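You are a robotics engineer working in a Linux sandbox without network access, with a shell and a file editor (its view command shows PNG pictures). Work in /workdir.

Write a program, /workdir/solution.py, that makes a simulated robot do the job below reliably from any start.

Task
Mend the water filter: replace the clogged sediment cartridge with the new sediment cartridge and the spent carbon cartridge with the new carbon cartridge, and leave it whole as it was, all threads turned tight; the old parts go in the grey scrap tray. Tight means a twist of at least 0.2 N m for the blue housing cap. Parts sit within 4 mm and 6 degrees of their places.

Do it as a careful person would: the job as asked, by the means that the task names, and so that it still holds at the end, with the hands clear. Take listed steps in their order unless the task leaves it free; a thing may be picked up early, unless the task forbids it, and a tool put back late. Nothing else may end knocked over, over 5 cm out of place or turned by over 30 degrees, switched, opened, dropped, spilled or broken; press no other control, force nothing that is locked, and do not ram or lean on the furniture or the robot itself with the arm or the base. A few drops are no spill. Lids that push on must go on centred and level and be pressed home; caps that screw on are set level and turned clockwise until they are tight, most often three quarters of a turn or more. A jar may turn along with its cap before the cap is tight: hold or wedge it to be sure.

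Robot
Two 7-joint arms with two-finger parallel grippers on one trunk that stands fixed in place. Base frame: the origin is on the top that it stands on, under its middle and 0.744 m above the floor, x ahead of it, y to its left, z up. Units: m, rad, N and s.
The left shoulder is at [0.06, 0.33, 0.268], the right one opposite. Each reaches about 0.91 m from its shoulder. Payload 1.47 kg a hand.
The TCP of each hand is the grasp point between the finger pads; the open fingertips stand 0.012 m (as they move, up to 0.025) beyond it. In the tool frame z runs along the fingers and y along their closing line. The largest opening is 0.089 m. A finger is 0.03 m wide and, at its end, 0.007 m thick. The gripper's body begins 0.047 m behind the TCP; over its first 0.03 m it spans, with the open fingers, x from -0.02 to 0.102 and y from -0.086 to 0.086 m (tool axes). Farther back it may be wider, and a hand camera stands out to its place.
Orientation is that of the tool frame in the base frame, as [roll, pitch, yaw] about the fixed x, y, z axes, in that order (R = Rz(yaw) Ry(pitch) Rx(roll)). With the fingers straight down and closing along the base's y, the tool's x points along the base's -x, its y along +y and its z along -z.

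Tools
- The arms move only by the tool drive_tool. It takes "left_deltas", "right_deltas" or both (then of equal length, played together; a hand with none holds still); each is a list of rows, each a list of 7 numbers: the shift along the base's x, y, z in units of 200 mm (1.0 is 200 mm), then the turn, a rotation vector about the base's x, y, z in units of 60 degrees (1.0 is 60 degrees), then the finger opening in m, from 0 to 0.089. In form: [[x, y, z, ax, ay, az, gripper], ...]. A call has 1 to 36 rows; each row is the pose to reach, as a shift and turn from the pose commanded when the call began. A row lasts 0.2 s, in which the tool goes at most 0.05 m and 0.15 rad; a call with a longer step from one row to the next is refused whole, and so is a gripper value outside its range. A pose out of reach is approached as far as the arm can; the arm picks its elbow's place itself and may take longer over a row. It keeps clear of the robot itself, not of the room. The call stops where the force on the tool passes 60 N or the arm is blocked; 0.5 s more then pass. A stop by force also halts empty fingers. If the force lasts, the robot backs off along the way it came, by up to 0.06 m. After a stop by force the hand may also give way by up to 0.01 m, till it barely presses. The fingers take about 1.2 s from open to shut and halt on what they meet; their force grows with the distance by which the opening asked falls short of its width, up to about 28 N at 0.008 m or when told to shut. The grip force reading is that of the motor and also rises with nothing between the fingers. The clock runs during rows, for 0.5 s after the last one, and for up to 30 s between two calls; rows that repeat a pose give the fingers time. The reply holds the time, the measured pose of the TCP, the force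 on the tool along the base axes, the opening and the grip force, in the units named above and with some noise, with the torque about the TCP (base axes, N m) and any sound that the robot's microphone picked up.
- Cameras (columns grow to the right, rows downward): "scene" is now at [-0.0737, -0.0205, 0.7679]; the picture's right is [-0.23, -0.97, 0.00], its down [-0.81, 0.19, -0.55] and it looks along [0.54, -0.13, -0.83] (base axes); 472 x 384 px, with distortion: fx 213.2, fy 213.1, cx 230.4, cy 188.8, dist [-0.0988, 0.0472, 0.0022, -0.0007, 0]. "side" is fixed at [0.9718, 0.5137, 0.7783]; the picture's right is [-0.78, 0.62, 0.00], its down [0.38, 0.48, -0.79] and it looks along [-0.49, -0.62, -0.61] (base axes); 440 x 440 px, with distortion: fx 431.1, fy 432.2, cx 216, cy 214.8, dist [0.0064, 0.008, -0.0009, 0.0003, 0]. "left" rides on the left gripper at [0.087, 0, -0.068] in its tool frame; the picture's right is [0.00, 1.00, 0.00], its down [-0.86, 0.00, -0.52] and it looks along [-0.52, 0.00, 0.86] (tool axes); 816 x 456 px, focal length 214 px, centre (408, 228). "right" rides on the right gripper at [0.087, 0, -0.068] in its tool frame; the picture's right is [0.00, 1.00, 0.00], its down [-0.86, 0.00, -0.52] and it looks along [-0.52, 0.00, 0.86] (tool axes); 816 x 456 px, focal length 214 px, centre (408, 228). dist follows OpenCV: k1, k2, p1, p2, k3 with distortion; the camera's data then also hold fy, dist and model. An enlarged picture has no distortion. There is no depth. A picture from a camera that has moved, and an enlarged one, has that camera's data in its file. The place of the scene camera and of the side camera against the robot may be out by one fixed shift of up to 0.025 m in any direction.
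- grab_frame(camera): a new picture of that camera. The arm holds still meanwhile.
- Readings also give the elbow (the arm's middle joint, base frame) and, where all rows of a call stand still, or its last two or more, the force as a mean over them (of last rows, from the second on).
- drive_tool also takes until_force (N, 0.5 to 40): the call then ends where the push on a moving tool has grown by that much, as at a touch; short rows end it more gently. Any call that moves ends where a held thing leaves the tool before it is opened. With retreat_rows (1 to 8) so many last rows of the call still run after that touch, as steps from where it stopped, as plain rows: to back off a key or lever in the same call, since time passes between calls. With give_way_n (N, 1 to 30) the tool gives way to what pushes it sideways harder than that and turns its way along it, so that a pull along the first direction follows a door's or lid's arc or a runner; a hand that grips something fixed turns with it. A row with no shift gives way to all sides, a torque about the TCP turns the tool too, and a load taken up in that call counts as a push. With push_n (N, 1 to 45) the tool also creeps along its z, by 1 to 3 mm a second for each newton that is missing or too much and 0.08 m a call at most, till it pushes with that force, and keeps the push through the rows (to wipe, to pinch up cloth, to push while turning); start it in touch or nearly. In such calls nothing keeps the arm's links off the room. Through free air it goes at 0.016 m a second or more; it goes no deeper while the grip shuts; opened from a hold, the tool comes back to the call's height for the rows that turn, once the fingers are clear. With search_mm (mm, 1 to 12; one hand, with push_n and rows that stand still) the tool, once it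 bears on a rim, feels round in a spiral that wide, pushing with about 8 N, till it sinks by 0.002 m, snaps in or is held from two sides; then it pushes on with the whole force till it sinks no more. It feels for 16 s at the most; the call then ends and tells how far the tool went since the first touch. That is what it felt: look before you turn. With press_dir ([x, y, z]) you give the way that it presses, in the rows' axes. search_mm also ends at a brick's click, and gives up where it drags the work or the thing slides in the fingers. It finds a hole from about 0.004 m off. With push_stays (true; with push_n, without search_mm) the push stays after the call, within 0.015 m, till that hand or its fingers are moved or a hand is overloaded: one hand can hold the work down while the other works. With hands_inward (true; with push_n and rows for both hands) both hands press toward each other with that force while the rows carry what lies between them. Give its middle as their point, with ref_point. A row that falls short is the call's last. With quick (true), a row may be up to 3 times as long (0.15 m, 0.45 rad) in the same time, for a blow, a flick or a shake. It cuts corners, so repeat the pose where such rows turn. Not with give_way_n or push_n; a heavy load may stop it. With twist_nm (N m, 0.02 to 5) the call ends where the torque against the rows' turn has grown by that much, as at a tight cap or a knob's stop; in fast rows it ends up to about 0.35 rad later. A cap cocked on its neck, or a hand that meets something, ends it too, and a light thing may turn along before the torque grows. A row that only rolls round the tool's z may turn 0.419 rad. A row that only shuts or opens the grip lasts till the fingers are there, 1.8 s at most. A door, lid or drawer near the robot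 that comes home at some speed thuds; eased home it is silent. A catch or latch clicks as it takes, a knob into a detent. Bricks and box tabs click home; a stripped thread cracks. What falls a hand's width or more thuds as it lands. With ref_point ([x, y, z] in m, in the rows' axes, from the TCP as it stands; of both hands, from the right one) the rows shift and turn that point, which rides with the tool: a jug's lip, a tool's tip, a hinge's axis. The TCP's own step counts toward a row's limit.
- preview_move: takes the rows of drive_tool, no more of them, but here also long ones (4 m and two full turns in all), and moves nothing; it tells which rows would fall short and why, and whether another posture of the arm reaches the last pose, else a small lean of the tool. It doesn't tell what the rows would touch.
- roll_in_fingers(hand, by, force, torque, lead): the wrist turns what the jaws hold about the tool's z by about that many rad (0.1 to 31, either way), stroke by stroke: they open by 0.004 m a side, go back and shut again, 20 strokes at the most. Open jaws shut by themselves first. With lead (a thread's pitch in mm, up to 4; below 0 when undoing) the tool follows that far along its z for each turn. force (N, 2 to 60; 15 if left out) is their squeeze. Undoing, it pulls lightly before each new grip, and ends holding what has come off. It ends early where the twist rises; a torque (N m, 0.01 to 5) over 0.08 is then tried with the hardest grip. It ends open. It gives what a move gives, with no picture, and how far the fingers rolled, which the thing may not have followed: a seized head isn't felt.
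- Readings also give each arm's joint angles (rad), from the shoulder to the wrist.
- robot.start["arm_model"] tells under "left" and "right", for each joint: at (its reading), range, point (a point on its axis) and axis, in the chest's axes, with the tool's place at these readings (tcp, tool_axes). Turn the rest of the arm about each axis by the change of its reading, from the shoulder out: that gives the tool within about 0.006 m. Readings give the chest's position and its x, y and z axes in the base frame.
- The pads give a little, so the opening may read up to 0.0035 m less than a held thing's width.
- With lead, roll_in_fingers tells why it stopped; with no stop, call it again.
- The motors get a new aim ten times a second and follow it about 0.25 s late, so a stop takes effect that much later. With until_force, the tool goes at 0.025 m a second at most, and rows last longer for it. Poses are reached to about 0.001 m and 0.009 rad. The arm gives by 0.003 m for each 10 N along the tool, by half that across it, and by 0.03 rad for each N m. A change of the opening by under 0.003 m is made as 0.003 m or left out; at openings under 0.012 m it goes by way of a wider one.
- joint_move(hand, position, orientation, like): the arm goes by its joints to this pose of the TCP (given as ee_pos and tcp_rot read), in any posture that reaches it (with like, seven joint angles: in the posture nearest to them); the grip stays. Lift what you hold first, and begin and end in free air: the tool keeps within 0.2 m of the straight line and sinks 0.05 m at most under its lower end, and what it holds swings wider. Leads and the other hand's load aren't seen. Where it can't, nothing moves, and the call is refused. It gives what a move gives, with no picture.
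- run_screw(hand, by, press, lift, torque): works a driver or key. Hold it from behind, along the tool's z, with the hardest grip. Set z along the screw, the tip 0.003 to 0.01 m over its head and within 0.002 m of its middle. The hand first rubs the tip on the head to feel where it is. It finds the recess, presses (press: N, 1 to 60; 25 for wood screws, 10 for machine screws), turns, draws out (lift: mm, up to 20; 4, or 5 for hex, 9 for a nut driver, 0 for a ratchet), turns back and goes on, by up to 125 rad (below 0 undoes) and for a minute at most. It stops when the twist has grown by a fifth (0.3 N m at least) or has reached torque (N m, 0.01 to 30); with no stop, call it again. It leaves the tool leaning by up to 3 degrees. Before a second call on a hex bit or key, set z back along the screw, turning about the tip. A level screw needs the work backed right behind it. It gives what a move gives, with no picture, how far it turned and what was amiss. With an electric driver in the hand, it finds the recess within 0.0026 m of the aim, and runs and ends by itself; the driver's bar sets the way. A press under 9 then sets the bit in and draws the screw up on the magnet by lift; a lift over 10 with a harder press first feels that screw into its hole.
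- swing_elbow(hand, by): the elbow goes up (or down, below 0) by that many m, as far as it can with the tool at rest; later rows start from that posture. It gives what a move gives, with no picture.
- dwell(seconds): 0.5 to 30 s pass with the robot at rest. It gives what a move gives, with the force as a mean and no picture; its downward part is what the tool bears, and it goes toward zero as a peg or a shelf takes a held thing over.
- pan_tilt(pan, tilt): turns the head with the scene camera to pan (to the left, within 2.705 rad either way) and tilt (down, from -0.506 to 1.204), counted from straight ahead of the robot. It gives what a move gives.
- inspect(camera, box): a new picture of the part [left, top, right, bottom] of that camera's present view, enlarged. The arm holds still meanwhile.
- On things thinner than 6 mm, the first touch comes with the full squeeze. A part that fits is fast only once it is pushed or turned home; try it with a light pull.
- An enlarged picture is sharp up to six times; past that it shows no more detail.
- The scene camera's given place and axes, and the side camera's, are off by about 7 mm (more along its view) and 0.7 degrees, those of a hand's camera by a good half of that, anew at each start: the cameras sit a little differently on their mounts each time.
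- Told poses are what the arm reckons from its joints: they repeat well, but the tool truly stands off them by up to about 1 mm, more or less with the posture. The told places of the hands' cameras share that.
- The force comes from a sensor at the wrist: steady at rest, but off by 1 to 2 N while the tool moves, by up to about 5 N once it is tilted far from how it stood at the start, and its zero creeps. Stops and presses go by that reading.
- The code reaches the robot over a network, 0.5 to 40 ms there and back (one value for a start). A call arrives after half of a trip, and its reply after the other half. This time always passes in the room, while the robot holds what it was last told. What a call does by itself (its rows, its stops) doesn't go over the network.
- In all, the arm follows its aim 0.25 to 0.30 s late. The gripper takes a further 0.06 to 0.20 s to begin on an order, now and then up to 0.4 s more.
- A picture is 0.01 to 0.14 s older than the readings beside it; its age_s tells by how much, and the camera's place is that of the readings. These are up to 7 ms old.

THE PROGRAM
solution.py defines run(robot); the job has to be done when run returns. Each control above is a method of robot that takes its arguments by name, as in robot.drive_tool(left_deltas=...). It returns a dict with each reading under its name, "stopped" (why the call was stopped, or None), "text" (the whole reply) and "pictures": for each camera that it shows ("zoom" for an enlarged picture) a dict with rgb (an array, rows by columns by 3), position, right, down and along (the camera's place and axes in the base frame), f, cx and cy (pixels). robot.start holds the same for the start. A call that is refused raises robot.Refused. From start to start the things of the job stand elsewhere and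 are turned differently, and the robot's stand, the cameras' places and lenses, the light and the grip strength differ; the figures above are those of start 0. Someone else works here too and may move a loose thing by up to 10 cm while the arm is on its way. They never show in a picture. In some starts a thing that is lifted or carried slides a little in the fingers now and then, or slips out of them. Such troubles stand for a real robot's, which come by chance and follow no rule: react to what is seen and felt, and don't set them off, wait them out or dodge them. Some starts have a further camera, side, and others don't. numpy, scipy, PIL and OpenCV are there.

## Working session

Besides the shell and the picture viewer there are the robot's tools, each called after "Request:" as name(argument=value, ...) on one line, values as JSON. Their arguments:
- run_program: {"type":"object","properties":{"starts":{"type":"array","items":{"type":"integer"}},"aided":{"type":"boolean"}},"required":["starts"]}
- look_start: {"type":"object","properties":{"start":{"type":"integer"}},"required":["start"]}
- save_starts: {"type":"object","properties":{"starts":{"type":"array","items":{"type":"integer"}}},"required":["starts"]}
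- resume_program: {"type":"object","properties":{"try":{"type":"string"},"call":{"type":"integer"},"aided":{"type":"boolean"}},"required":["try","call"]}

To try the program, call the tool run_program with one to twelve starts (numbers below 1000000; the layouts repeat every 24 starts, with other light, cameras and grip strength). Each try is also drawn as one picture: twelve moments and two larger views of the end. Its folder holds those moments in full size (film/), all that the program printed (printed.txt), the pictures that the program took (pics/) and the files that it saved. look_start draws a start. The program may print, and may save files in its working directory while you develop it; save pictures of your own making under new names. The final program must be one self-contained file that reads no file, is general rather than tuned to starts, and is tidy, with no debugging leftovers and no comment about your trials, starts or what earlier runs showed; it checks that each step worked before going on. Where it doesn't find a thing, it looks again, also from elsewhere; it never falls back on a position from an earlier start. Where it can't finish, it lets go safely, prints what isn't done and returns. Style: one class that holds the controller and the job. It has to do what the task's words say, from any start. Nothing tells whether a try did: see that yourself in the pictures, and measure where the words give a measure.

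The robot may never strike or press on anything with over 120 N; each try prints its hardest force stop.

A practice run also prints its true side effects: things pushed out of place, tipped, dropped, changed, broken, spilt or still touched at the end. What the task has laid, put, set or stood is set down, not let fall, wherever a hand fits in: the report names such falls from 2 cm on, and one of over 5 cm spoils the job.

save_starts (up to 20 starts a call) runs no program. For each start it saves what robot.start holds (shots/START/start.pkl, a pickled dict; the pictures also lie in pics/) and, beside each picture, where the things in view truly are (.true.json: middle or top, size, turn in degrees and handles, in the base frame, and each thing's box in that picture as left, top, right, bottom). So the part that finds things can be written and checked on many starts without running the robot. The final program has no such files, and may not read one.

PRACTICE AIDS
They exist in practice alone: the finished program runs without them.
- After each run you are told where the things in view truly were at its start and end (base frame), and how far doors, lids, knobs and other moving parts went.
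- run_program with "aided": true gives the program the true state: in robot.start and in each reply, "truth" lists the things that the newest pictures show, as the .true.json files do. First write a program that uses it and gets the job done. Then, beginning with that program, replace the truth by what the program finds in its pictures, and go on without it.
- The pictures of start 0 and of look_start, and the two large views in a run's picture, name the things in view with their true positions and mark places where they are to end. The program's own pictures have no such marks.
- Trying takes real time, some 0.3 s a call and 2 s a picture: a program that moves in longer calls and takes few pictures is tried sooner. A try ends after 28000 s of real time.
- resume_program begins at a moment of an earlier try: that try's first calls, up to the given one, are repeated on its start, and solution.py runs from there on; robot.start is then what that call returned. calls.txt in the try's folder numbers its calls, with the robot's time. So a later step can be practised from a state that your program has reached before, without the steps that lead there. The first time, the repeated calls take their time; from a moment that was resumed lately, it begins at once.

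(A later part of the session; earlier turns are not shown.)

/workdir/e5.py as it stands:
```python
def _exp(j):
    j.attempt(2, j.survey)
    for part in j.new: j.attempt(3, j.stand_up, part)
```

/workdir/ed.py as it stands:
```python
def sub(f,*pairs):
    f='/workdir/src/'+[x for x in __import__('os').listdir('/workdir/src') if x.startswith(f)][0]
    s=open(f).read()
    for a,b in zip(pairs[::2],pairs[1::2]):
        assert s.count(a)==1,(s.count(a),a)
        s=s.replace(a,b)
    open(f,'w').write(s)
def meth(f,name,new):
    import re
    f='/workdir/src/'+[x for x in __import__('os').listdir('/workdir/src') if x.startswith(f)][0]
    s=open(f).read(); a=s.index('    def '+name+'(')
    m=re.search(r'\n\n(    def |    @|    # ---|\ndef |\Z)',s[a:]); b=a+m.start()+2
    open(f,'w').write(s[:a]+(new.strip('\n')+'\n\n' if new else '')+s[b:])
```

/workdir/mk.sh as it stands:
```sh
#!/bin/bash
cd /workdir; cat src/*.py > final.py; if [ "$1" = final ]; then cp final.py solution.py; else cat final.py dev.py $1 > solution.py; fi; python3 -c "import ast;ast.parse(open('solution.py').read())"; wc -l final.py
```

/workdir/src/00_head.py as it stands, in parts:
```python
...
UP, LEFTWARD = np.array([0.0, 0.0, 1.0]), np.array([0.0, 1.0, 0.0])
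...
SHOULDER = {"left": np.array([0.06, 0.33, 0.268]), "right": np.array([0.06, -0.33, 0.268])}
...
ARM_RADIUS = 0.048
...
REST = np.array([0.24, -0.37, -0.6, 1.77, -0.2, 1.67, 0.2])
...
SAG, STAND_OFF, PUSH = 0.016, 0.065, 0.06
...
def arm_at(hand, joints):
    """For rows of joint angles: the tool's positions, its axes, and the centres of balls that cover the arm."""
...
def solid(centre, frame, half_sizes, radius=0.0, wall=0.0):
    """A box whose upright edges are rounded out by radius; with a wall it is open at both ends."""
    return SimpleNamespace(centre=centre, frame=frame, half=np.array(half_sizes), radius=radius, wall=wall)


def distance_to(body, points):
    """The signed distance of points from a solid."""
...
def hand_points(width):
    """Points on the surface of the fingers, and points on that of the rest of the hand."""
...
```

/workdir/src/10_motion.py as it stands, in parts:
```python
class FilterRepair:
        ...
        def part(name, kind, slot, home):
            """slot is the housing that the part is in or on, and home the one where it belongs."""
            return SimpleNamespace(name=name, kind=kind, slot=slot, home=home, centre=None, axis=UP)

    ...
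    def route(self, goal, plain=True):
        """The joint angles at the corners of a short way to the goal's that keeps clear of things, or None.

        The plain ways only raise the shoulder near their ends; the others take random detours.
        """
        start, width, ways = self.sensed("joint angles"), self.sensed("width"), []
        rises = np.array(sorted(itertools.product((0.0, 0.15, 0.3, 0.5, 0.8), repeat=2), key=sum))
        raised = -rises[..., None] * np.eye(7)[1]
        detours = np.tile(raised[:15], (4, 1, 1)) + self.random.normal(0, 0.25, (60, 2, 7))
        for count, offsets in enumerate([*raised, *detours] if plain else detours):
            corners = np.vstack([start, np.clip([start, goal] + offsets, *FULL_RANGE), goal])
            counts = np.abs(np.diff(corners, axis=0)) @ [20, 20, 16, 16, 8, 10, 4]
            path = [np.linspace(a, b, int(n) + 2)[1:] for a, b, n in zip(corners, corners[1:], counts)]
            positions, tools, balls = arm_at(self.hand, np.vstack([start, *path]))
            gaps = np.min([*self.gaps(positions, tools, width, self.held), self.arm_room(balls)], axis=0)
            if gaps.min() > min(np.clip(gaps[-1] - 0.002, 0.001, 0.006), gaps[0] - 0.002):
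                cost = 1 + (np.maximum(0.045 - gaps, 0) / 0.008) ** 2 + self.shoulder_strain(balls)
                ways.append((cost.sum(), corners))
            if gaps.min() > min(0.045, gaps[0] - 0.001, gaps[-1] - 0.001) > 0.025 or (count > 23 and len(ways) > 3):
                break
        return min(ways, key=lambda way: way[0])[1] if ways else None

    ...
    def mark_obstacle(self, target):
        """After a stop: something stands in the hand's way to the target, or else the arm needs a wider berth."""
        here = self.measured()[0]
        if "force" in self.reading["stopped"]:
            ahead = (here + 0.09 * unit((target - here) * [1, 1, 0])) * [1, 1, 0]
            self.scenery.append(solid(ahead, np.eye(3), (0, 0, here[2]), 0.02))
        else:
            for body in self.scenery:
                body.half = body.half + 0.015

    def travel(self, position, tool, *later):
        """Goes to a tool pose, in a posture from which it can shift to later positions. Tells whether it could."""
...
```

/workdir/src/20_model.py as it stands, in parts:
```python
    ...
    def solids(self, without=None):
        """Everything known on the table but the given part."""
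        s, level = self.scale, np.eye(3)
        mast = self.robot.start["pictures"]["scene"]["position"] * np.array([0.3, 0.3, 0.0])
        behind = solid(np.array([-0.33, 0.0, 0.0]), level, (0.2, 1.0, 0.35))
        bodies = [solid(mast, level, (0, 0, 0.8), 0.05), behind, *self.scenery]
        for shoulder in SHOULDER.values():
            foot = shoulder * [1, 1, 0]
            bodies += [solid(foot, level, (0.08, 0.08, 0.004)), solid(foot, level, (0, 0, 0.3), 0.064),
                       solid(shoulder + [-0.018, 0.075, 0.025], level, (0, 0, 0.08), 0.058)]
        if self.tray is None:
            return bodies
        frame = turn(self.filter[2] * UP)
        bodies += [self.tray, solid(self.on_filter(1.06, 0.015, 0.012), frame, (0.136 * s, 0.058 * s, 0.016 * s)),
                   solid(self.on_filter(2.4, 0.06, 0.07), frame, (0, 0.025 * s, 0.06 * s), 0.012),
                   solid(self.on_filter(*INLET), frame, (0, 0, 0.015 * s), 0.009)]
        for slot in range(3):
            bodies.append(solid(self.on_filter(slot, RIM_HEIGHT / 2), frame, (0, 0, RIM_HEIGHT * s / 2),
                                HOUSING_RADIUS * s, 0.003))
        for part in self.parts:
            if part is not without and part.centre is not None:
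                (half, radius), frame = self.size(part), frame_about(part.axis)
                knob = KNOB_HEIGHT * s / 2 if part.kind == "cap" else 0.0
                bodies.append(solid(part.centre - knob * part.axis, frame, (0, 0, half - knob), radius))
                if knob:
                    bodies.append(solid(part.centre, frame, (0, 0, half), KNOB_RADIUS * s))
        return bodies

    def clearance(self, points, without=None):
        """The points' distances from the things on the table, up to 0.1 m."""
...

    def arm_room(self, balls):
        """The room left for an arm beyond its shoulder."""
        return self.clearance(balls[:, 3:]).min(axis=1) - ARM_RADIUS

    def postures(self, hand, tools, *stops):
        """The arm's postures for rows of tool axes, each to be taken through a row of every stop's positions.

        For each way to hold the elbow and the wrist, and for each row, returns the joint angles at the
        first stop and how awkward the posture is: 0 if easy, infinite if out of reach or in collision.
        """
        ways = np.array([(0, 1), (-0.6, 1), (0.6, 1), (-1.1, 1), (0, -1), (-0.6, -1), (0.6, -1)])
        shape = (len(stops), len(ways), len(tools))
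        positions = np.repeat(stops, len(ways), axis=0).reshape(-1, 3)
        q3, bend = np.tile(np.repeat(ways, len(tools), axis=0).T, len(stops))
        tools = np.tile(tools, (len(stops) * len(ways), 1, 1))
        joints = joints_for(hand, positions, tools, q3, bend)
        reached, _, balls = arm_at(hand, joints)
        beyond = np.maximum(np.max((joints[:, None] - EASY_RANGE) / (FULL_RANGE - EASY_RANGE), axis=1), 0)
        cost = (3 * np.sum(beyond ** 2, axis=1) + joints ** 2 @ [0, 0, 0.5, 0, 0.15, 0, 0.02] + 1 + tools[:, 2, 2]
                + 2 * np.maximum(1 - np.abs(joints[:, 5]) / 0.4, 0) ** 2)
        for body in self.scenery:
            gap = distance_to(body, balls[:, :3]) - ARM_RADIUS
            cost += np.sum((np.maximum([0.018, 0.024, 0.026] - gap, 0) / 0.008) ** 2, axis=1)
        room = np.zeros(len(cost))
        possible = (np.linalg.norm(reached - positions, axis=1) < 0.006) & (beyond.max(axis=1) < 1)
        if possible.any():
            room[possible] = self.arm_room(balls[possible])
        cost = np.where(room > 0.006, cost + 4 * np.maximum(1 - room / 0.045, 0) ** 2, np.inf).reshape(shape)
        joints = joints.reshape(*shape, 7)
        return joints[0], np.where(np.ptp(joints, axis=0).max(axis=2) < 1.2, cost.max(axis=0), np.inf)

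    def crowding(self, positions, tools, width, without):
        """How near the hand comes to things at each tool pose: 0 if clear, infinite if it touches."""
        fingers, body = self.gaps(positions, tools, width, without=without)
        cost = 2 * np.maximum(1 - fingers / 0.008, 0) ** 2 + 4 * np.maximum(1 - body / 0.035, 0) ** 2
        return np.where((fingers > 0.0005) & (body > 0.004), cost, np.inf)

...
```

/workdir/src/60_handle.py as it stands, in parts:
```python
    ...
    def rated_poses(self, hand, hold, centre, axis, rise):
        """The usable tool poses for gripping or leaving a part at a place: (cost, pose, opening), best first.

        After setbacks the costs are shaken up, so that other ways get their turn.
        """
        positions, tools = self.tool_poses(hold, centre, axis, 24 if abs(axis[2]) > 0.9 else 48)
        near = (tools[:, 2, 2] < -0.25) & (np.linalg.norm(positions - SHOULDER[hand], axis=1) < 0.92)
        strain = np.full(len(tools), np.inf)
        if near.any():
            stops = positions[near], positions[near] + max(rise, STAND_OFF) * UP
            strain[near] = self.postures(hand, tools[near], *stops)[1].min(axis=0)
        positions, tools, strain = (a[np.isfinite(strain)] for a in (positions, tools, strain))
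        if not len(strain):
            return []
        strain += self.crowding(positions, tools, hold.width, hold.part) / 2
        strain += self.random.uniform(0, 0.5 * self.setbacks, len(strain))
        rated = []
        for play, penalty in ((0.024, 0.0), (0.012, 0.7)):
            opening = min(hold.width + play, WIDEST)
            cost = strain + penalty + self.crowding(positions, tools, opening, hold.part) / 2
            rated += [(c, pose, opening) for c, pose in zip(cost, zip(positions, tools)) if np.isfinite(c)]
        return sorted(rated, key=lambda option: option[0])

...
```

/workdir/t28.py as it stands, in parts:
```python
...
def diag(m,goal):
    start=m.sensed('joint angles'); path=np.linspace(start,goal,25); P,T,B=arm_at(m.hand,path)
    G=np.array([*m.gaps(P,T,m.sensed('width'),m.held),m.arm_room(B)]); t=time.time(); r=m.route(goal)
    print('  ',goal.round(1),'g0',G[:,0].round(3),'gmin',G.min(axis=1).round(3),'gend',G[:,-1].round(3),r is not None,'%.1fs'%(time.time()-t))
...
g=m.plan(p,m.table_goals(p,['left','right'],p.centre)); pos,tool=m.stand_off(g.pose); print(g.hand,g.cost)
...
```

```bash
cd /workdir && cat src/70_job.py; cat dev.py; cat rp.py; cat lg.sh lj.sh
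```

```text
    # ------------------------------------------------------------------ where parts can go

    def goal(self, part, foot, cost, axis=UP):
        return SimpleNamespace(centre=foot + self.underside(part, axis) * UP, axis=axis, slot=None, cost=cost)

    def table_goals(self, part, hands, toward):
        """Places to stand a part on. One that does not stand yet may also be laid down with room at its end.

        An upturned cap goes onto its side first, and from there it may be tipped onto its rim.
        """
        ways, around = [(0.0, UP)], heading(np.arange(6) * np.pi / 3)
        lying = unit(around - 0.55 * (part.kind == "cap") * UP)
        if part.axis[2] < -0.8:
            ways = [(0.0, axis) for axis in lying]
        elif not self.upright(part):
            ways += [(5.0, axis) for axis in lying]
            ways += [(0.5, axis) for axis in unit(UP + 0.35 * around) if part.kind == "cap"]
        goals = []
        for (spot, cost), (extra, axis) in itertools.product(self.free_spots(part, hands, toward), ways):
            if axis[2] < 0.5:
                approach = spot + np.outer([0.08, 0.14, 0.2], unit(axis * [1, 1, 0] + UP))
                extra += 50 * (0.1 - self.clearance(approach, part).min())
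            goals.append(self.goal(part, spot, cost + extra, axis))
        return goals

    def tray_goals(self, part):
        goals = []
        for x, y in itertools.product((-0.045, 0.0, 0.045), (-0.075, -0.045, 0.045, 0.075)):
            foot = self.tray.centre + self.tray.frame @ [x, y, 0.004 - self.tray.half[2]]
            room = self.clearance(foot + 0.02 * UP, part)
            if room > self.size(part)[1] + 0.015:
                goals.append(self.goal(part, foot, 30 * max(0.07 - room, 0)))
        return goals

    def slot_goals(self, part, slot):
        return [SimpleNamespace(centre=self.seat(part, slot), axis=UP, slot=slot, cost=0.0)]

    def is_placed(self, part):
        return self.in_tray(part) if part.home is None else part.slot == part.home

    @staticmethod
    def nearest_hand(point):
        return min(SHOULDER, key=lambda hand: np.linalg.norm((point - SHOULDER[hand])[:2]))

    def take(self, part, goals):
        """Picks a part up so that it can go to one of its goals, standing it elsewhere first if need be.

        Returns False, with nothing in the hand, if the part turns out to be where it belongs.
        """
        for _ in range(5):
            if part.slot is None:
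                views = self.locate(part)
            if self.is_placed(part):
                return False
            if part.slot is not None:
                views = self.look_at_filter(part.slot)
            grasp = self.plan(part, goals) if self.upright(part) else None
            if grasp and self.pick(grasp, views):
                return True
            self.restand(part, views, goals[0].centre if goals else part.centre)
        raise RuntimeError(f"the {part.name} cannot be held the right way")

    def restand(self, part, views, toward):
        """Stands a part on a free spot, if possible one that suits the hand nearest to a point."""
        first = self.nearest_hand(part.centre)
        for hands, near in (([first, self.nearest_hand(toward)], (toward + part.centre) / 2), ([first], part.centre)):
            goals = self.table_goals(part, hands, near)
            grasp = self.plan(part, goals)
            if grasp and self.pick(grasp, views):
                self.set_down(goals)
                return
        if part.slot is not None or not self.push_clear(part):
            raise RuntimeError(f"no hand can grip the {part.name} where it is")

    # ------------------------------------------------------------------ threads

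    def roll(self):
        """How far the wrist has rolled the upright tool, anticlockwise from the middle of its range."""
        return -self.sensed("joint angles")[6] * JOINT_SIGNS[self.hand][6]

    def knob_hold(self, cap):
        return self.hold_of(cap, 0.0, KNOB_BITE * self.scale)

    def grip_knob(self, cap, roll):
        """Goes to a cap that is on its housing and grips its knob, with the wrist at about the given roll."""
        if np.linalg.norm((cap.centre - SHOULDER[self.hand])[:2]) > 0.62:
            self.use(self.nearest_hand(cap.centre))
        views, before, hold = self.look_at_filter(cap.slot), cap.centre, self.knob_hold(cap)
        x, y, _ = cap.centre - SHOULDER[self.hand]
        tool = turn((np.arctan2(y, x) + roll) * UP) @ FINGERS_DOWN
        position = cap.centre - tool @ hold.centre
        if not self.travel(position + 0.04 * UP, tool, position):
            raise RuntimeError(f"the hand cannot get to the {cap.name}")
        if not self.refit_filter(views + [self.snapshot()]) or np.linalg.norm(cap.centre - before) > 0.03:
            raise RuntimeError("the filter is not where it was")
        self.opening[self.hand] = hold.width + 0.018
        self.close_on(hold, (cap.centre - tool @ hold.centre, tool))

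    def regrip(self, cap, roll):
        """Lets go of a cap that is on its thread, turns the wrist back to the given roll and grips it again."""
        hold = self.knob_hold(cap)
        self.pin_filter(cap.slot, cap.centre)
        self.grip(hold.width + 0.016)
        if self.move(*self.nearest_pose(hold, cap.centre, UP, self.aim[self.hand][1]), step=0.003, until_force=4):
            self.shift(0.004 * UP)
        self.spin(roll - self.roll(), 0.38)
        self.shut(hold)

    def comes_away(self):
        """Pulls lightly on the gripped cap and tells whether it follows."""
        position = self.measured()[0]
        if self.shift(0.004 * UP, step=0.001, until_force=4) or self.measured()[0][2] < position[2] + 0.0025:
            self.move(position)
            return False
        return True

    def turn_cap(self, cap, angle, step, **options):
        """Turns the gripped cap anticlockwise along its thread. Tells whether it was stopped.

        The cap leads the hand round its axis, so a long stroke also shows where that axis is.
        """
        def place_and_direction():
            position, tool = self.measured()
            return complex(*(position + GIVE * self.sensed("ft_force"))[:2]), complex(*tool[:2, 0])

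        roll, (start, facing) = self.roll(), place_and_direction()
        stopped = self.spin(angle, step, THREAD_LEAD, **options)
        seat, (end, now_facing) = self.seat(cap, cap.slot), place_and_direction()
        rise = cap.centre[2] - seat[2] + (self.roll() - roll) * THREAD_LEAD
        cap.centre = seat + np.clip(rise, 0, THREAD_DEPTH) * UP
        if abs(now_facing - facing) > 1.3:
            axis = (start * now_facing - end * facing) / (now_facing - facing)
            cap.centre[:2] = axis.real, axis.imag
        return stopped

    def unscrew(self, cap):
        """Unscrews a cap, stroke by stroke, and lifts it off. A cap that binds is first run in a little."""
        self.grip_knob(cap, -STROKE)
        self.turn_cap(cap, 0.3, 0.04)
        for _ in range(6):
            binds = self.sensed("wrist_torque")[2] < -FIRM
            if binds or self.turn_cap(cap, STROKE - self.roll(), 0.14, twist_nm=FIRM):
                self.regrip(cap, 0.8)
                self.turn_cap(cap, -STROKE - self.roll(), 0.13, twist_nm=TIGHT)
                self.turn_cap(cap, 0.5, 0.04)
            elif self.comes_away():
                return self.lift(self.knob_hold(cap))
            else:
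                self.regrip(cap, -STROKE)
        raise RuntimeError(f"the {cap.name} does not come off")

    def screw(self, cap):
        """Turns the gripped cap clockwise, stroke by stroke, until it is tight."""
        for _ in range(6):
            if self.turn_cap(cap, -STROKE - self.roll(), 0.13, twist_nm=TIGHT) and self.tighten():
                return
            if self.roll() < 0.5 - STROKE:
                self.regrip(cap, STROKE)
        raise RuntimeError(f"the {cap.name} does not come tight")

    def tighten(self):
        """Winds the twist up in small steps, until it is firm or the whole filter turns along with it.

        Tells whether the cap then bears a tight twist.
        """
        for _ in range(20):
            self.spin(-0.01, 0.005)
            if self.sensed("wrist_torque")[2] > FIRM:
                break
        return self.sensed("wrist_torque")[2] > TIGHT

    # ------------------------------------------------------------------ the job

    def stand_up(self, part):
        """Finds a loose part and sees to it that it stands on the table, unless it is in a housing."""
        def stands():
            foot = part.centre[2] - self.size(part)[0] - self.table
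            return part.slot is not None or (self.upright(part) and foot < 0.02)

        for _ in range(5):
            views = self.locate(part)
            if not stands():
                self.restand(part, views, self.seat(part, part.home))
            if stands():
                return
        raise RuntimeError(f"the {part.name} does not stay upright")

    def open_housing(self, slot):
        """Unscrews a cap and stands it on the table."""
        cap = self.caps[slot]
        if cap.slot is None:
            self.stand_up(cap)
        if cap.slot is not None:
            self.unscrew(cap)
            self.set_down(self.table_goals(cap, [self.hand], self.seat(cap, slot)))

    def scrap_old(self, slot):
        """Takes an old cartridge out of its housing and stands it in the tray."""
        part = self.old[slot]
        if self.setbacks:
            self.look_at_tray()
        if self.take(part, self.tray_goals(part)):
            self.set_down(self.tray_goals(part))
            self.look_at_tray()
        if not self.is_placed(part):
            raise RuntimeError(f"the {part.name} is not in the tray")

    def insert_new(self, slot):
        """Stands a new cartridge in its housing."""
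        part = self.new[slot]
        if self.take(part, self.slot_goals(part, slot)):
            self.let_go(self.set_in(slot))
        views = self.look_at_filter(slot)
        part.centre, part.axis = self.seat(part, slot), UP
        part.slot = slot if self.in_sight(part, views) else None
        if not self.is_placed(part):
            raise RuntimeError(f"the {part.name} does not show in its housing")

    def close_housing(self, slot):
        """Sets a cap on its housing and screws it tight."""
        cap = self.caps[slot]
        if self.take(cap, self.slot_goals(cap, slot)):
            self.set_in(slot, THREAD_DEPTH)
            cap.centre, cap.axis, cap.slot, self.held = self.seat(cap, slot) + THREAD_DEPTH * UP, UP, slot, None
            self.regrip(cap, STROKE)
        else:
            self.grip_knob(cap, STROKE)
        self.screw(cap)
        self.let_go(self.sensed("width") + 0.018)
        self.look_at_filter(slot)
        if cap.centre[2] > self.caps[2].centre[2] + 0.004:
            self.open_housing(slot)
            raise RuntimeError(f"the {cap.name} came tight before it was down")

    def recover(self):
        """After a mishap: sets down what is still held, draws the open hand clear and checks the filter's place."""
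        hold = self.held
        if hold and self.still_holds():
            position, tool = self.measured()
            foot = (position + tool @ hold.centre)[2] - self.underside(hold.part, tool @ hold.axis)
            at_filter = any(np.linalg.norm((position - self.on_filter(slot, 0))[:2]) < 0.04 for slot in range(3))
            self.shift(np.clip(self.table + (0.175 if at_filter else 0.06) - foot, 0.005, 0.12) * UP, step=0.015)
            self.set_down(self.table_goals(hold.part, [self.hand], position))
        elif hold or np.min(self.gaps(*(a[None] for a in self.measured()), WIDEST)) < 0.02:
            self.let_go(max(self.sensed("width") + 0.016, 0.06))
            if hold:
                hold.part.centre[2], hold.part.axis = self.table + 0.04, UP
                self.reading = self.robot.dwell(seconds=3)
        if self.tray:
            self.look_at_filter(1)

    def abandon(self):
        """The last resort: lowers a load where it is until it bears, and lets it go."""
        if self.held:
            self.shift(-0.3 * UP, step=0.01, until_force=4)
            self.let_go(self.sensed("width") + 0.016)

    def succeeds(self, action, *arguments):
        try:
            action(*arguments)
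        except (RuntimeError, self.robot.Refused) as trouble:
            print(f"Trouble: {trouble}.")
            return False
        return True

    def attempt(self, tries, step, *arguments):
        """Does a step, recovering and trying again where it goes wrong. Tells whether it worked."""
        self.setbacks = 0
        while self.setbacks < tries:
            if self.succeeds(step, *arguments):
                return True
            self.setbacks += 1
            if not any(self.succeeds(remedy) for remedy in (self.recover, self.recover, self.abandon)):
                break
        return False

    def work(self):
        """Does the job step by step, and says what is left if a step cannot be done."""
        steps = [(step, slot, words.format(stage)) for slot, stage in enumerate(STAGES[:2]) for step, words in (
            (self.open_housing, "open the {} housing"), (self.scrap_old, "scrap the old {} cartridge"),
            (self.insert_new, "put in the new {} cartridge"), (self.close_housing, "close the {} housing"))]
        if self.attempt(2, self.survey):
            for part in self.new:
                self.attempt(3, self.stand_up, part)
            while steps and self.attempt(6, *steps[0][:2]):
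                steps.pop(0)
        self.succeeds(self.assume, REST)
        print("Not done: " + ", ".join(step[2] for step in steps) + "." if steps else "The filter is mended.")


def run(robot):
    FilterRepair(robot).work()


# ---- dev hooks
import time as _time, pickle as _pickle, traceback as _tb
np.set_printoptions(linewidth=200, suppress=True, precision=4)
def _fmt(x):
    if isinstance(x, SimpleNamespace):
        d = vars(x)
        if 'name' in d: return f"<{x.name} {None if x.centre is None else np.round(x.centre,4)} {np.round(x.axis,2)}>"
        if 'rgb' in d: return 'V'
        if 'width' in d: return f"hold({np.round(x.centre,4)},{np.round(x.axis,3)})"
        if 'pose' in d: return f"plan({x.hand} c{x.cost:.2f} {_fmt(x.hold)} open {x.opening:.3f} {_fmt(x.pose)})"
        if 'cost' in d: return f"goal{np.round(x.centre,3)}"
        if 'half' in d: return f"solid{np.round(x.centre,3)}"
        return 'NS'
    if isinstance(x, (list, tuple)):
        return '[' + ','.join(_fmt(y) for y in x[:3]) + (f'..{len(x)}' if len(x) > 3 else '') + ']'
    if isinstance(x, np.ndarray): return str(np.round(x, 4)) if x.size < 7 else ('z' + str(np.round(x[:, 2], 2)) if x.shape == (3, 3) else 'A')
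    if isinstance(x, (float, np.floating)): return '%.4f' % x
    if callable(x): return getattr(x, '__name__', 'f')
    return str(x)
class _Rob:
    def __init__(s, r): s.r = r; s.start = r.start; s.Refused = r.Refused; s.n = 0; s.V = []; s.job = None; s.T = {}
    def __getattr__(s, name):
        def f(**kw):
            assert s.n < 900 and s.job.reading['time_s'] < 2200
            try: rep = getattr(s.r, name)(**kw)
            except s.Refused as e: print(' ' * s.job._d + 'REFUSED', name, str(e)[:200], {k: np.round(v, 2) for k, v in kw.items() if k in ('like', 'position')}); raise
            s.n += 1; h = s.job.hand; pad = ' ' * s.job._d
            if name == 'preview_move':
                if 'every row is in reach' not in rep: print(pad + f'#{s.n} preview', rep['text'][:260].replace('\n', ' '))
            elif 'time_s' in rep:
                o = {k: v for k, v in kw.items() if 'deltas' not in k and name != 'joint_move'}
                extra = [l for l in rep['text'].split('\n') if not l.startswith(('left', 'right', 'time_s', 'chest', 'head pan', 'stopped in'))]
                print(pad + f"#{s.n} . {h[0]}{'J' if name=='joint_move' else ''} t{rep['time_s']} p{rep[h+'_ee_pos']} q{np.round(rep[h+'_joint angles'],2).tolist()} F{rep[h+'_ft_force']} T{rep[h+'_wrist_torque']} w{rep[h+'_width']} g{rep[h+'_grasp_force']} ez{rep[h+'_elbow'][2]:.2f}", o or '', 'STOP ' + rep['stopped'][:110] if rep['stopped'] else '', extra[1:] or '')
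            elif name == 'grab_frame':
                p = rep['pictures'][h]; d = {k: v for k, v in p.items() if k != 'rgb'}; d['png'] = cv2.imencode('.jpg', p['rgb'], [1, 96])[1]
                j = s.job
                st = {k: getattr(j, k) for k in ('mount', 'scale', 'table', 'filter', 'tray', 'parts', 'held', 'hand')}
                s.V.append(dict(n=s.n, tag='x', hand=h, pic=d, state={k: v for k, v in j.reading.items() if k not in ('pictures', 'text', 'truth')}, truth=rep.get('truth'), job=_pickle.dumps(st)))
                o = []
                for t in rep.get('truth') or []:
                    if 'centre' in t:
                        key = (t['name'], tuple(t['centre']), t['tilt'])
                        if not any(k[0] == key[0] and np.abs(np.subtract(k[1], key[1])).max() < 0.0015 and abs(k[2] - key[2]) < 2 for k in s.T):
                            s.T[key] = 1; o.append(f"{t['name'][:12]}{t['centre']}y{t['yaw']:.0f}t{t['tilt']}")
                print(pad + f'#{s.n} pic', 'TRUE ' + ' '.join(o) if o else '')
            return rep
        return f
def _wrap(name):
    g = getattr(FilterRepair, name)
    def f(self, *a, **k):
        big = name in _BIG
        if big: print(' ' * self._d + f'> {name}', *map(_fmt, a))
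        self._d += 1; t = _time.process_time()
        try: r = g(self, *a, **k)
        except RuntimeError as e:
            if not hasattr(e, 'told'): print(' ' * self._d + f'!! {name}: {e}'); e.told = 1
            raise
        finally: self._d -= 1
        if not big: print(' ' * self._d + f'= {name}', *[_fmt(x) for x in a if not isinstance(x, list)], '->', _fmt(r), f'{self.filter}' if 'filter' in name else '', f's{self.scale:.3f} z{self.table:.4f}' if name == 'calibrate' else '', '(%.1fs)' % (_time.process_time() - t))
        return r
    f.__name__ = name
    setattr(FilterRepair, name, f)
_BIG = 'survey locate take restand unscrew screw open_housing scrap_old insert_new close_housing pick set_down recover push_clear stand_up tighten scan abandon'.split()
for _n in _BIG + 'calibrate orient_filter find_tray search polish refit_filter plan lower comes_away carry_to in_sight find_leaflet'.split():
    if hasattr(FilterRepair, _n): _wrap(_n)
def run(robot):
    import sys
    out = sys.stdout; sys.stdout = open('log.txt', 'w')
    r = _Rob(robot); j = r.job = FilterRepair(r); j._d = 0; t = _time.time()
    try: (_exp if '_exp' in globals() else FilterRepair.work)(j)
    except Exception: print('EXC', _tb.format_exc()[-900:])
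    _pickle.dump((r.V, dict(scenery=j.scenery, plain=j.plain)), open('data.pkl', 'wb'))
    sys.stdout.close(); sys.stdout = out
    print(''.join(l[:110].rstrip() + ' | ' for l in open('log.txt') if l.startswith(('Trouble', 'FAILED', 'DONE', 'EXC', 'Not ', 'The ')))[-700:], 'sim', j.reading['time_s'], 'wall %.0f' % (_time.time() - t))
from h import *
def run_of(s,r=None):
    d=sorted(glob.glob(f'runs/{r or "*"}_start{s}'))[-1]
    V,M=pickle.load(open(d+'/data.pkl','rb'))
    return {v['n']:v for v in V},M
def rgb(v):
    if 'rgb' not in v['pic']: v['pic']['rgb']=cv2.imdecode(v['pic']['png'],1)
    return v['pic']['rgb']
def job(V,M,n):
    m=mk(); v=V[n]; rgb(v)
    for k,x in {**pickle.loads(v['job']),**M}.items(): setattr(m,k,x)
    m.caps,m.new,m.old=m.parts[:3],m.parts[3:5],m.parts[5:]
    m.reading=v['state']; m.aim={h:m.measured(h) for h in SHOULDER}
    return m
def view(m,V,n):
    v=V[n]; rgb(v); r=m.reading; m.reading=v['state']; o=m.view_of(v['hand'],v['pic']); m.reading=r; return o
def lab(im,t):
    im=im.copy(); cv2.putText(im,str(t),(4,18),0,0.6,(255,255,0),2); return im
if __name__=='__main__':
    s=sys.argv[1]; V,M=run_of(*s.split('@'))
    tile([lab(rgb(V[int(n)]),n) for n in sys.argv[4:]],int(sys.argv[2]),'v/a.png',float(sys.argv[3]))
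def sv(s):
    if '@' in s:
        V,M=run_of(*s.split('@')); ns=sorted(V); m=job(V,{},ns[8]); return m,[view(m,V,n) for n in ns[:8]]
    V,T=load(s); m=mk(); m.table=-0.005; return m,views(m,V,'survey')
#!/bin/bash
# lg.sh START : high level log of latest run of that start
d=$(ls -d /workdir/runs/*_start$1 | tail -1); grep -v "^ *#[0-9]* \. " $d/log.txt | grep -v 'pic $' | sed -E 's/ +/ /2g; s/ cartridge//g; s/ housing.s//g; s/([^0-9])0\./\1./g' | uniq | cut -c1-${2:-200}
#!/bin/bash
# lj.sh START[@RUN] pattern before after [width]: compact lines round the first match
s=${1%@*}; r=${1#*@}; [ "$r" = "$1" ] && r='*'
d=$(ls -d /workdir/runs/${r}_start$s | tail -1); uniq $d/log.txt | grep -v 'pic $' | grep -m${6:-1} -B$3 -A$4 -E "$2" | sed -E 's/ F\[[^]]*\] T\[[^]]*\]//; s/ g[-.0-9]+ ez[.0-9]+//; s/ +/ /g; s/, /,/g; s/([^0-9])0\./\1./g; s/ housing.s| cartridge//g; s/array//g; s/ hand would fall short//; s/; no clear.*//' | cut -c1-${5:-170}
```

```bash
cd /workdir && python3 - <<'E'
from ed import *
sub('20','''        for body in self.scenery:
            gap = distance_to(body, balls[:, :3]) - ARM_RADIUS
            cost += np.sum((np.maximum([0.018, 0.024, 0.026] - gap, 0) / 0.008) ** 2, axis=1)
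''','''''','''                + 2 * np.maximum(1 - np.abs(joints[:, 5]) / 0.4, 0) ** 2)''','''                + 2 * np.maximum(1 - np.abs(joints[:, 5]) / 0.4, 0) ** 2 + self.shoulder_strain(balls))''',
'''    def postures(self''','''    def shoulder_strain(self, balls):
        """A cost that grows steeply as the upper arm nears the scenery."""
        gaps = [distance_to(body, balls[:, :3]) - ARM_RADIUS for body in self.scenery]
        return sum(np.sum((np.maximum([0.018, 0.024, 0.026] - gap, 0) / 0.008) ** 2, axis=1) for gap in gaps)

    def postures(self''')
E
cat h.py | head -30; ./mk.sh e5.py; python3 t28.py
```

```text
import time,sys,glob,os
from ds import *
np.set_printoptions(linewidth=200,suppress=True)
open('/tmp/sol.py','w').write(''.join(open(f).read() for f in sorted(glob.glob('src/*.py'))))
sys.path.insert(0,'/tmp')
from sol import *
ST=pickle.load(open('shots/0/start.pkl','rb'))
def mk(): return FilterRepair(SimpleNamespace(start=ST))
def views(m,V,tag,hand=None):
    o=[]
    for v in V:
        if v['tag']==tag and hand in(None,v['hand']):
            m.reading=v['state']; o.append(m.view_of(v['hand'],v['pic']))
    return o
def draw(m,v,parts,z=1):
    im=np.clip(v.rgb*(0.6+0.4*v.free[...,None]),0,255).astype(np.uint8); im=cv2.resize(im,None,fx=z,fy=z,interpolation=cv2.INTER_CUBIC)
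    for k,c,a in parts:
        p,n,s=m.outline(v,k,c[None],a[None])
        for q,ok,cue in zip(p[0],s[0],m.shapes[k][4]):
            if ok and cue<2: cv2.circle(im,(int(round((q[0]+.5)*z-.5)),int(round((q[1]+.5)*z-.5))),1,(255,0,0),-1)
    return im
1694 final.py
   [0.  0.7 0.  1.5 0.6 2.  0.5] g0 [0.056 0.084 0.006 0.038] gmin [ 0.018 -0.005 -0.02   0.038] gend [0.1   0.063 0.05  0.038] True 0.3s
   [-0.1  0.6  0.   1.8  0.9  1.8  0.6] g0 [0.056 0.084 0.006 0.038] gmin [ 0.031  0.039 -0.021  0.035] gend [0.077 0.063 0.05  0.035] True 0.4s
   [ 0.2  0.8 -0.6  1.5  1.1  2.1  0.5] g0 [0.056 0.084 0.006 0.038] gmin [ 0.053  0.066 -0.009  0.033] gend [0.09  0.07  0.05  0.033] True 0.4s
   [0.1 0.8 0.  1.4 0.1 2.2 0.1] g0 [0.056 0.084 0.006 0.038] gmin [ 0.029  0.017 -0.004  0.038] gend [0.045 0.048 0.05  0.041] True 0.4s
   [0.1 0.6 0.  1.6 0.7 1.9 0.5] g0 [0.056 0.084 0.006 0.038] gmin [ 0.012 -0.02  -0.024  0.027] gend [0.1   0.039 0.05  0.027] True 0.6s

   [ 1.4  0.4 -0.   1.8  0.   1.7  0. ] g0 [0.053 0.015 0.04  0.052] gmin [-0.008 -0.018 -0.022  0.048] gend [0.063 0.044 0.05  0.048] True 1.0s
   [ 1.3  0.5 -0.   1.7 -0.   1.8 -0. ] g0 [0.053 0.015 0.04  0.052] gmin [-0.015 -0.013 -0.02   0.052] gend [0.1   0.053 0.05  0.052] True 1.0s
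   [ 1.   0.4 -0.   1.8  0.3  1.6  0.4] g0 [0.053 0.015 0.04  0.052] gmin [ 0.004  0.003 -0.031  0.045] gend [0.1   0.098 0.05  0.045] True 1.1s
   [ 1.1  0.6 -0.   1.5  0.   1.8  0. ] g0 [0.053 0.015 0.04  0.052] gmin [-0.009 -0.009 -0.021  0.052] gend [0.1   0.079 0.05  0.052] True 1.2s

left 1.307492919067269
[[1.24003957 0.90279063        inf 1.02120392 1.26319266        inf        inf]]
   [ 0.8  0.4  0.6  2.2  0.9  0.7 -2.1] g0 [ 0.1    0.1   -0.002] gmin [ 0.032 -0.012 -0.002] gend [ 0.032 -0.012  0.041] False 0.9s
```

```bash
cd /workdir && cat >> t28.py <<'E'
print(m.hand,g.opening,[(b.centre.round(2),b.half.round(2)) for b in m.scenery])
P,T,B=arm_at('left',REST[None])
for b in m.solids():
    d=distance_to(b,B[:,3:]).min()-ARM_RADIUS
    if d<0.05: print('rest',b.centre.round(2),b.half.round(2),d.round(3))
for w in (g.opening,0.07):
  for b in m.solids():
    d=distance_to(b,pos+hand_points(w)[1]@tool.T).min()
    if d<0.02: print('hand',w,b.centre.round(2),b.half.round(2),d.round(3))
print(pos,tool.round(2))
E
python3 t28.py | tail -12
```

```text
   [ 1.1  0.6 -0.   1.5  0.   1.8  0. ] g0 [0.053 0.015 0.04  0.052] gmin [-0.009 -0.009 -0.021  0.052] gend [0.1   0.079 0.05  0.052] True 1.2s

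left 1.307492919067269
[[1.24003957 0.90279063        inf 1.02120392 1.26319266        inf        inf]]
   [ 0.8  0.4  0.6  2.2  0.9  0.7 -2.1] g0 [ 0.1    0.1   -0.002] gmin [ 0.032 -0.012 -0.002] gend [ 0.032 -0.012  0.041] False 0.9s
left 0.07002138160526417 [(array([0.51, 0.19, 0.12]), array([0.21, 0.15, 0.01])), (array([ 0.49,  0.25, -0.01]), array([0.13, 0.06, 0.13]))]
rest [0.04 0.4  0.29] [0.   0.   0.08] -0.002
hand 0.07002138160526417 [ 0.04 -0.26  0.29] [0.   0.   0.08] -0.012
hand 0.07 [ 0.04 -0.26  0.29] [0.   0.   0.08] -0.012
[ 0.06881597 -0.18550709  0.08567608] [[-0.65 -0.41 -0.64]
 [-0.29  0.91 -0.29]
 [ 0.7  -0.   -0.72]]
```

```bash
cd /workdir && python3 - <<'E'
from ed import *
sub('20','''        """Everything known on the table but the given part."""''','''        """Everything known on the table, but for the given part or the given arm's own shoulder."""''',
'''        for shoulder in SHOULDER.values():
            foot = shoulder * [1, 1, 0]
            bodies += [solid(foot, level, (0.08, 0.08, 0.004)), solid(foot, level, (0, 0, 0.3), 0.064),
                       solid(shoulder + [-0.018, 0.075, 0.025], level, (0, 0, 0.08), 0.058)]
''','''        for hand, shoulder in SHOULDER.items():
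            foot = shoulder * [1, 1, 0]
            bodies += [solid(foot, level, (0.08, 0.08, 0.004)), solid(foot, level, (0, 0, 0.3), 0.064)]
            if hand != without:
                bodies.append(solid(shoulder + [-0.018, 0.075, 0.025], level, (0, 0, 0.08), 0.058))
''',
'''    def arm_room(self, balls):''','''    def arm_room(self, hand, balls):''',
'''self.clearance(balls[:, 3:]).min''','''self.clearance(balls[:, 3:], hand).min''',
'''self.arm_room(balls[possible])''','''self.arm_room(hand, balls[possible])''')
sub('10','self.arm_room(balls)','self.arm_room(self.hand, balls)')
sub('60','''        strain += self.crowding(positions, tools, hold.width, hold.part) / 2
''','''        for height in (0.0, STAND_OFF):
            strain += self.crowding(positions + height * UP, tools, hold.width, hold.part) / 2
''')
E
sed -i 's/m.arm_room(B)/m.arm_room(m.hand,B)/' t28.py; python3 t28.py | tail -22
```

```text
   [ 0.8  0.3  0.   2.2 -1.2  1.4 -0.6] g0 [0.056 0.084 0.006 0.046] gmin [ 0.008  0.037 -0.023  0.046] gend [0.09  0.07  0.05  0.052] True 0.4s
   [ 0.9  0.4  0.   2.1 -1.1  1.5 -0.6] g0 [0.056 0.084 0.006 0.046] gmin [ 0.009  0.022 -0.021  0.046] gend [0.088 0.046 0.05  0.052] True 0.9s
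   [ 0.8  0.3  0.   2.2 -0.9  1.6 -0.5] g0 [0.056 0.084 0.006 0.046] gmin [ 0.015  0.029 -0.012  0.046] gend [0.1   0.07  0.05  0.052] True 0.5s
   [ 0.9  0.4  0.   2.  -0.9  1.7 -0.5] g0 [0.056 0.084 0.006 0.046] gmin [ 0.008  0.018 -0.012  0.046] gend [0.1   0.061 0.05  0.052] True 0.4s
   [0.  0.5 0.  1.9 1.  1.7 0.6] g0 [0.056 0.084 0.006 0.046] gmin [ 0.017  0.012 -0.024  0.046] gend [0.079 0.06  0.05  0.052] True 0.3s

   [ 1.4  0.4 -0.   1.8  0.   1.7  0. ] g0 [0.053 0.015 0.04  0.052] gmin [-0.008 -0.018 -0.022  0.052] gend [0.063 0.044 0.05  0.052] True 1.0s
   [ 1.   0.2 -0.   2.1  0.5  1.4  0.5] g0 [0.053 0.015 0.04  0.052] gmin [ 0.016  0.01  -0.029  0.052] gend [0.082 0.098 0.05  0.052] True 1.0s
   [ 1.3  0.5 -0.   1.7 -0.   1.8 -0. ] g0 [0.053 0.015 0.04  0.052] gmin [-0.015 -0.013 -0.02   0.052] gend [0.1   0.053 0.05  0.052] False 1.1s
   [ 1.   0.4 -0.   1.8  0.3  1.6  0.4] g0 [0.053 0.015 0.04  0.052] gmin [ 0.004  0.003 -0.031  0.052] gend [0.1   0.098 0.05  0.052] False 1.1s

left 1.6938662999960323
[[0.28443266 0.39364485        inf 1.00641314 3.06630123        inf        inf]]
   [ 1.4  0.3 -0.   2.2  0.8  0.7  1.2] g0 [0.1   0.1   0.052] gmin [0.041 0.036 0.052] gend [0.041 0.036 0.052] True 0.0s
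left 0.07002138160526417 [(array([0.51, 0.19, 0.12]), array([0.21, 0.15, 0.01])), (array([ 0.49,  0.25, -0.01]), array([0.13, 0.06, 0.13]))]
rest [0.04 0.4  0.29] [0.   0.   0.08] -0.002
[ 0.0867169  -0.17744183  0.08780486] [[ 0.79  0.41 -0.45]
 [ 0.36 -0.91 -0.2 ]
 [-0.5   0.   -0.87]]
```

```bash
cd /workdir && ./mk.sh
```

```text
1696 final.py
```

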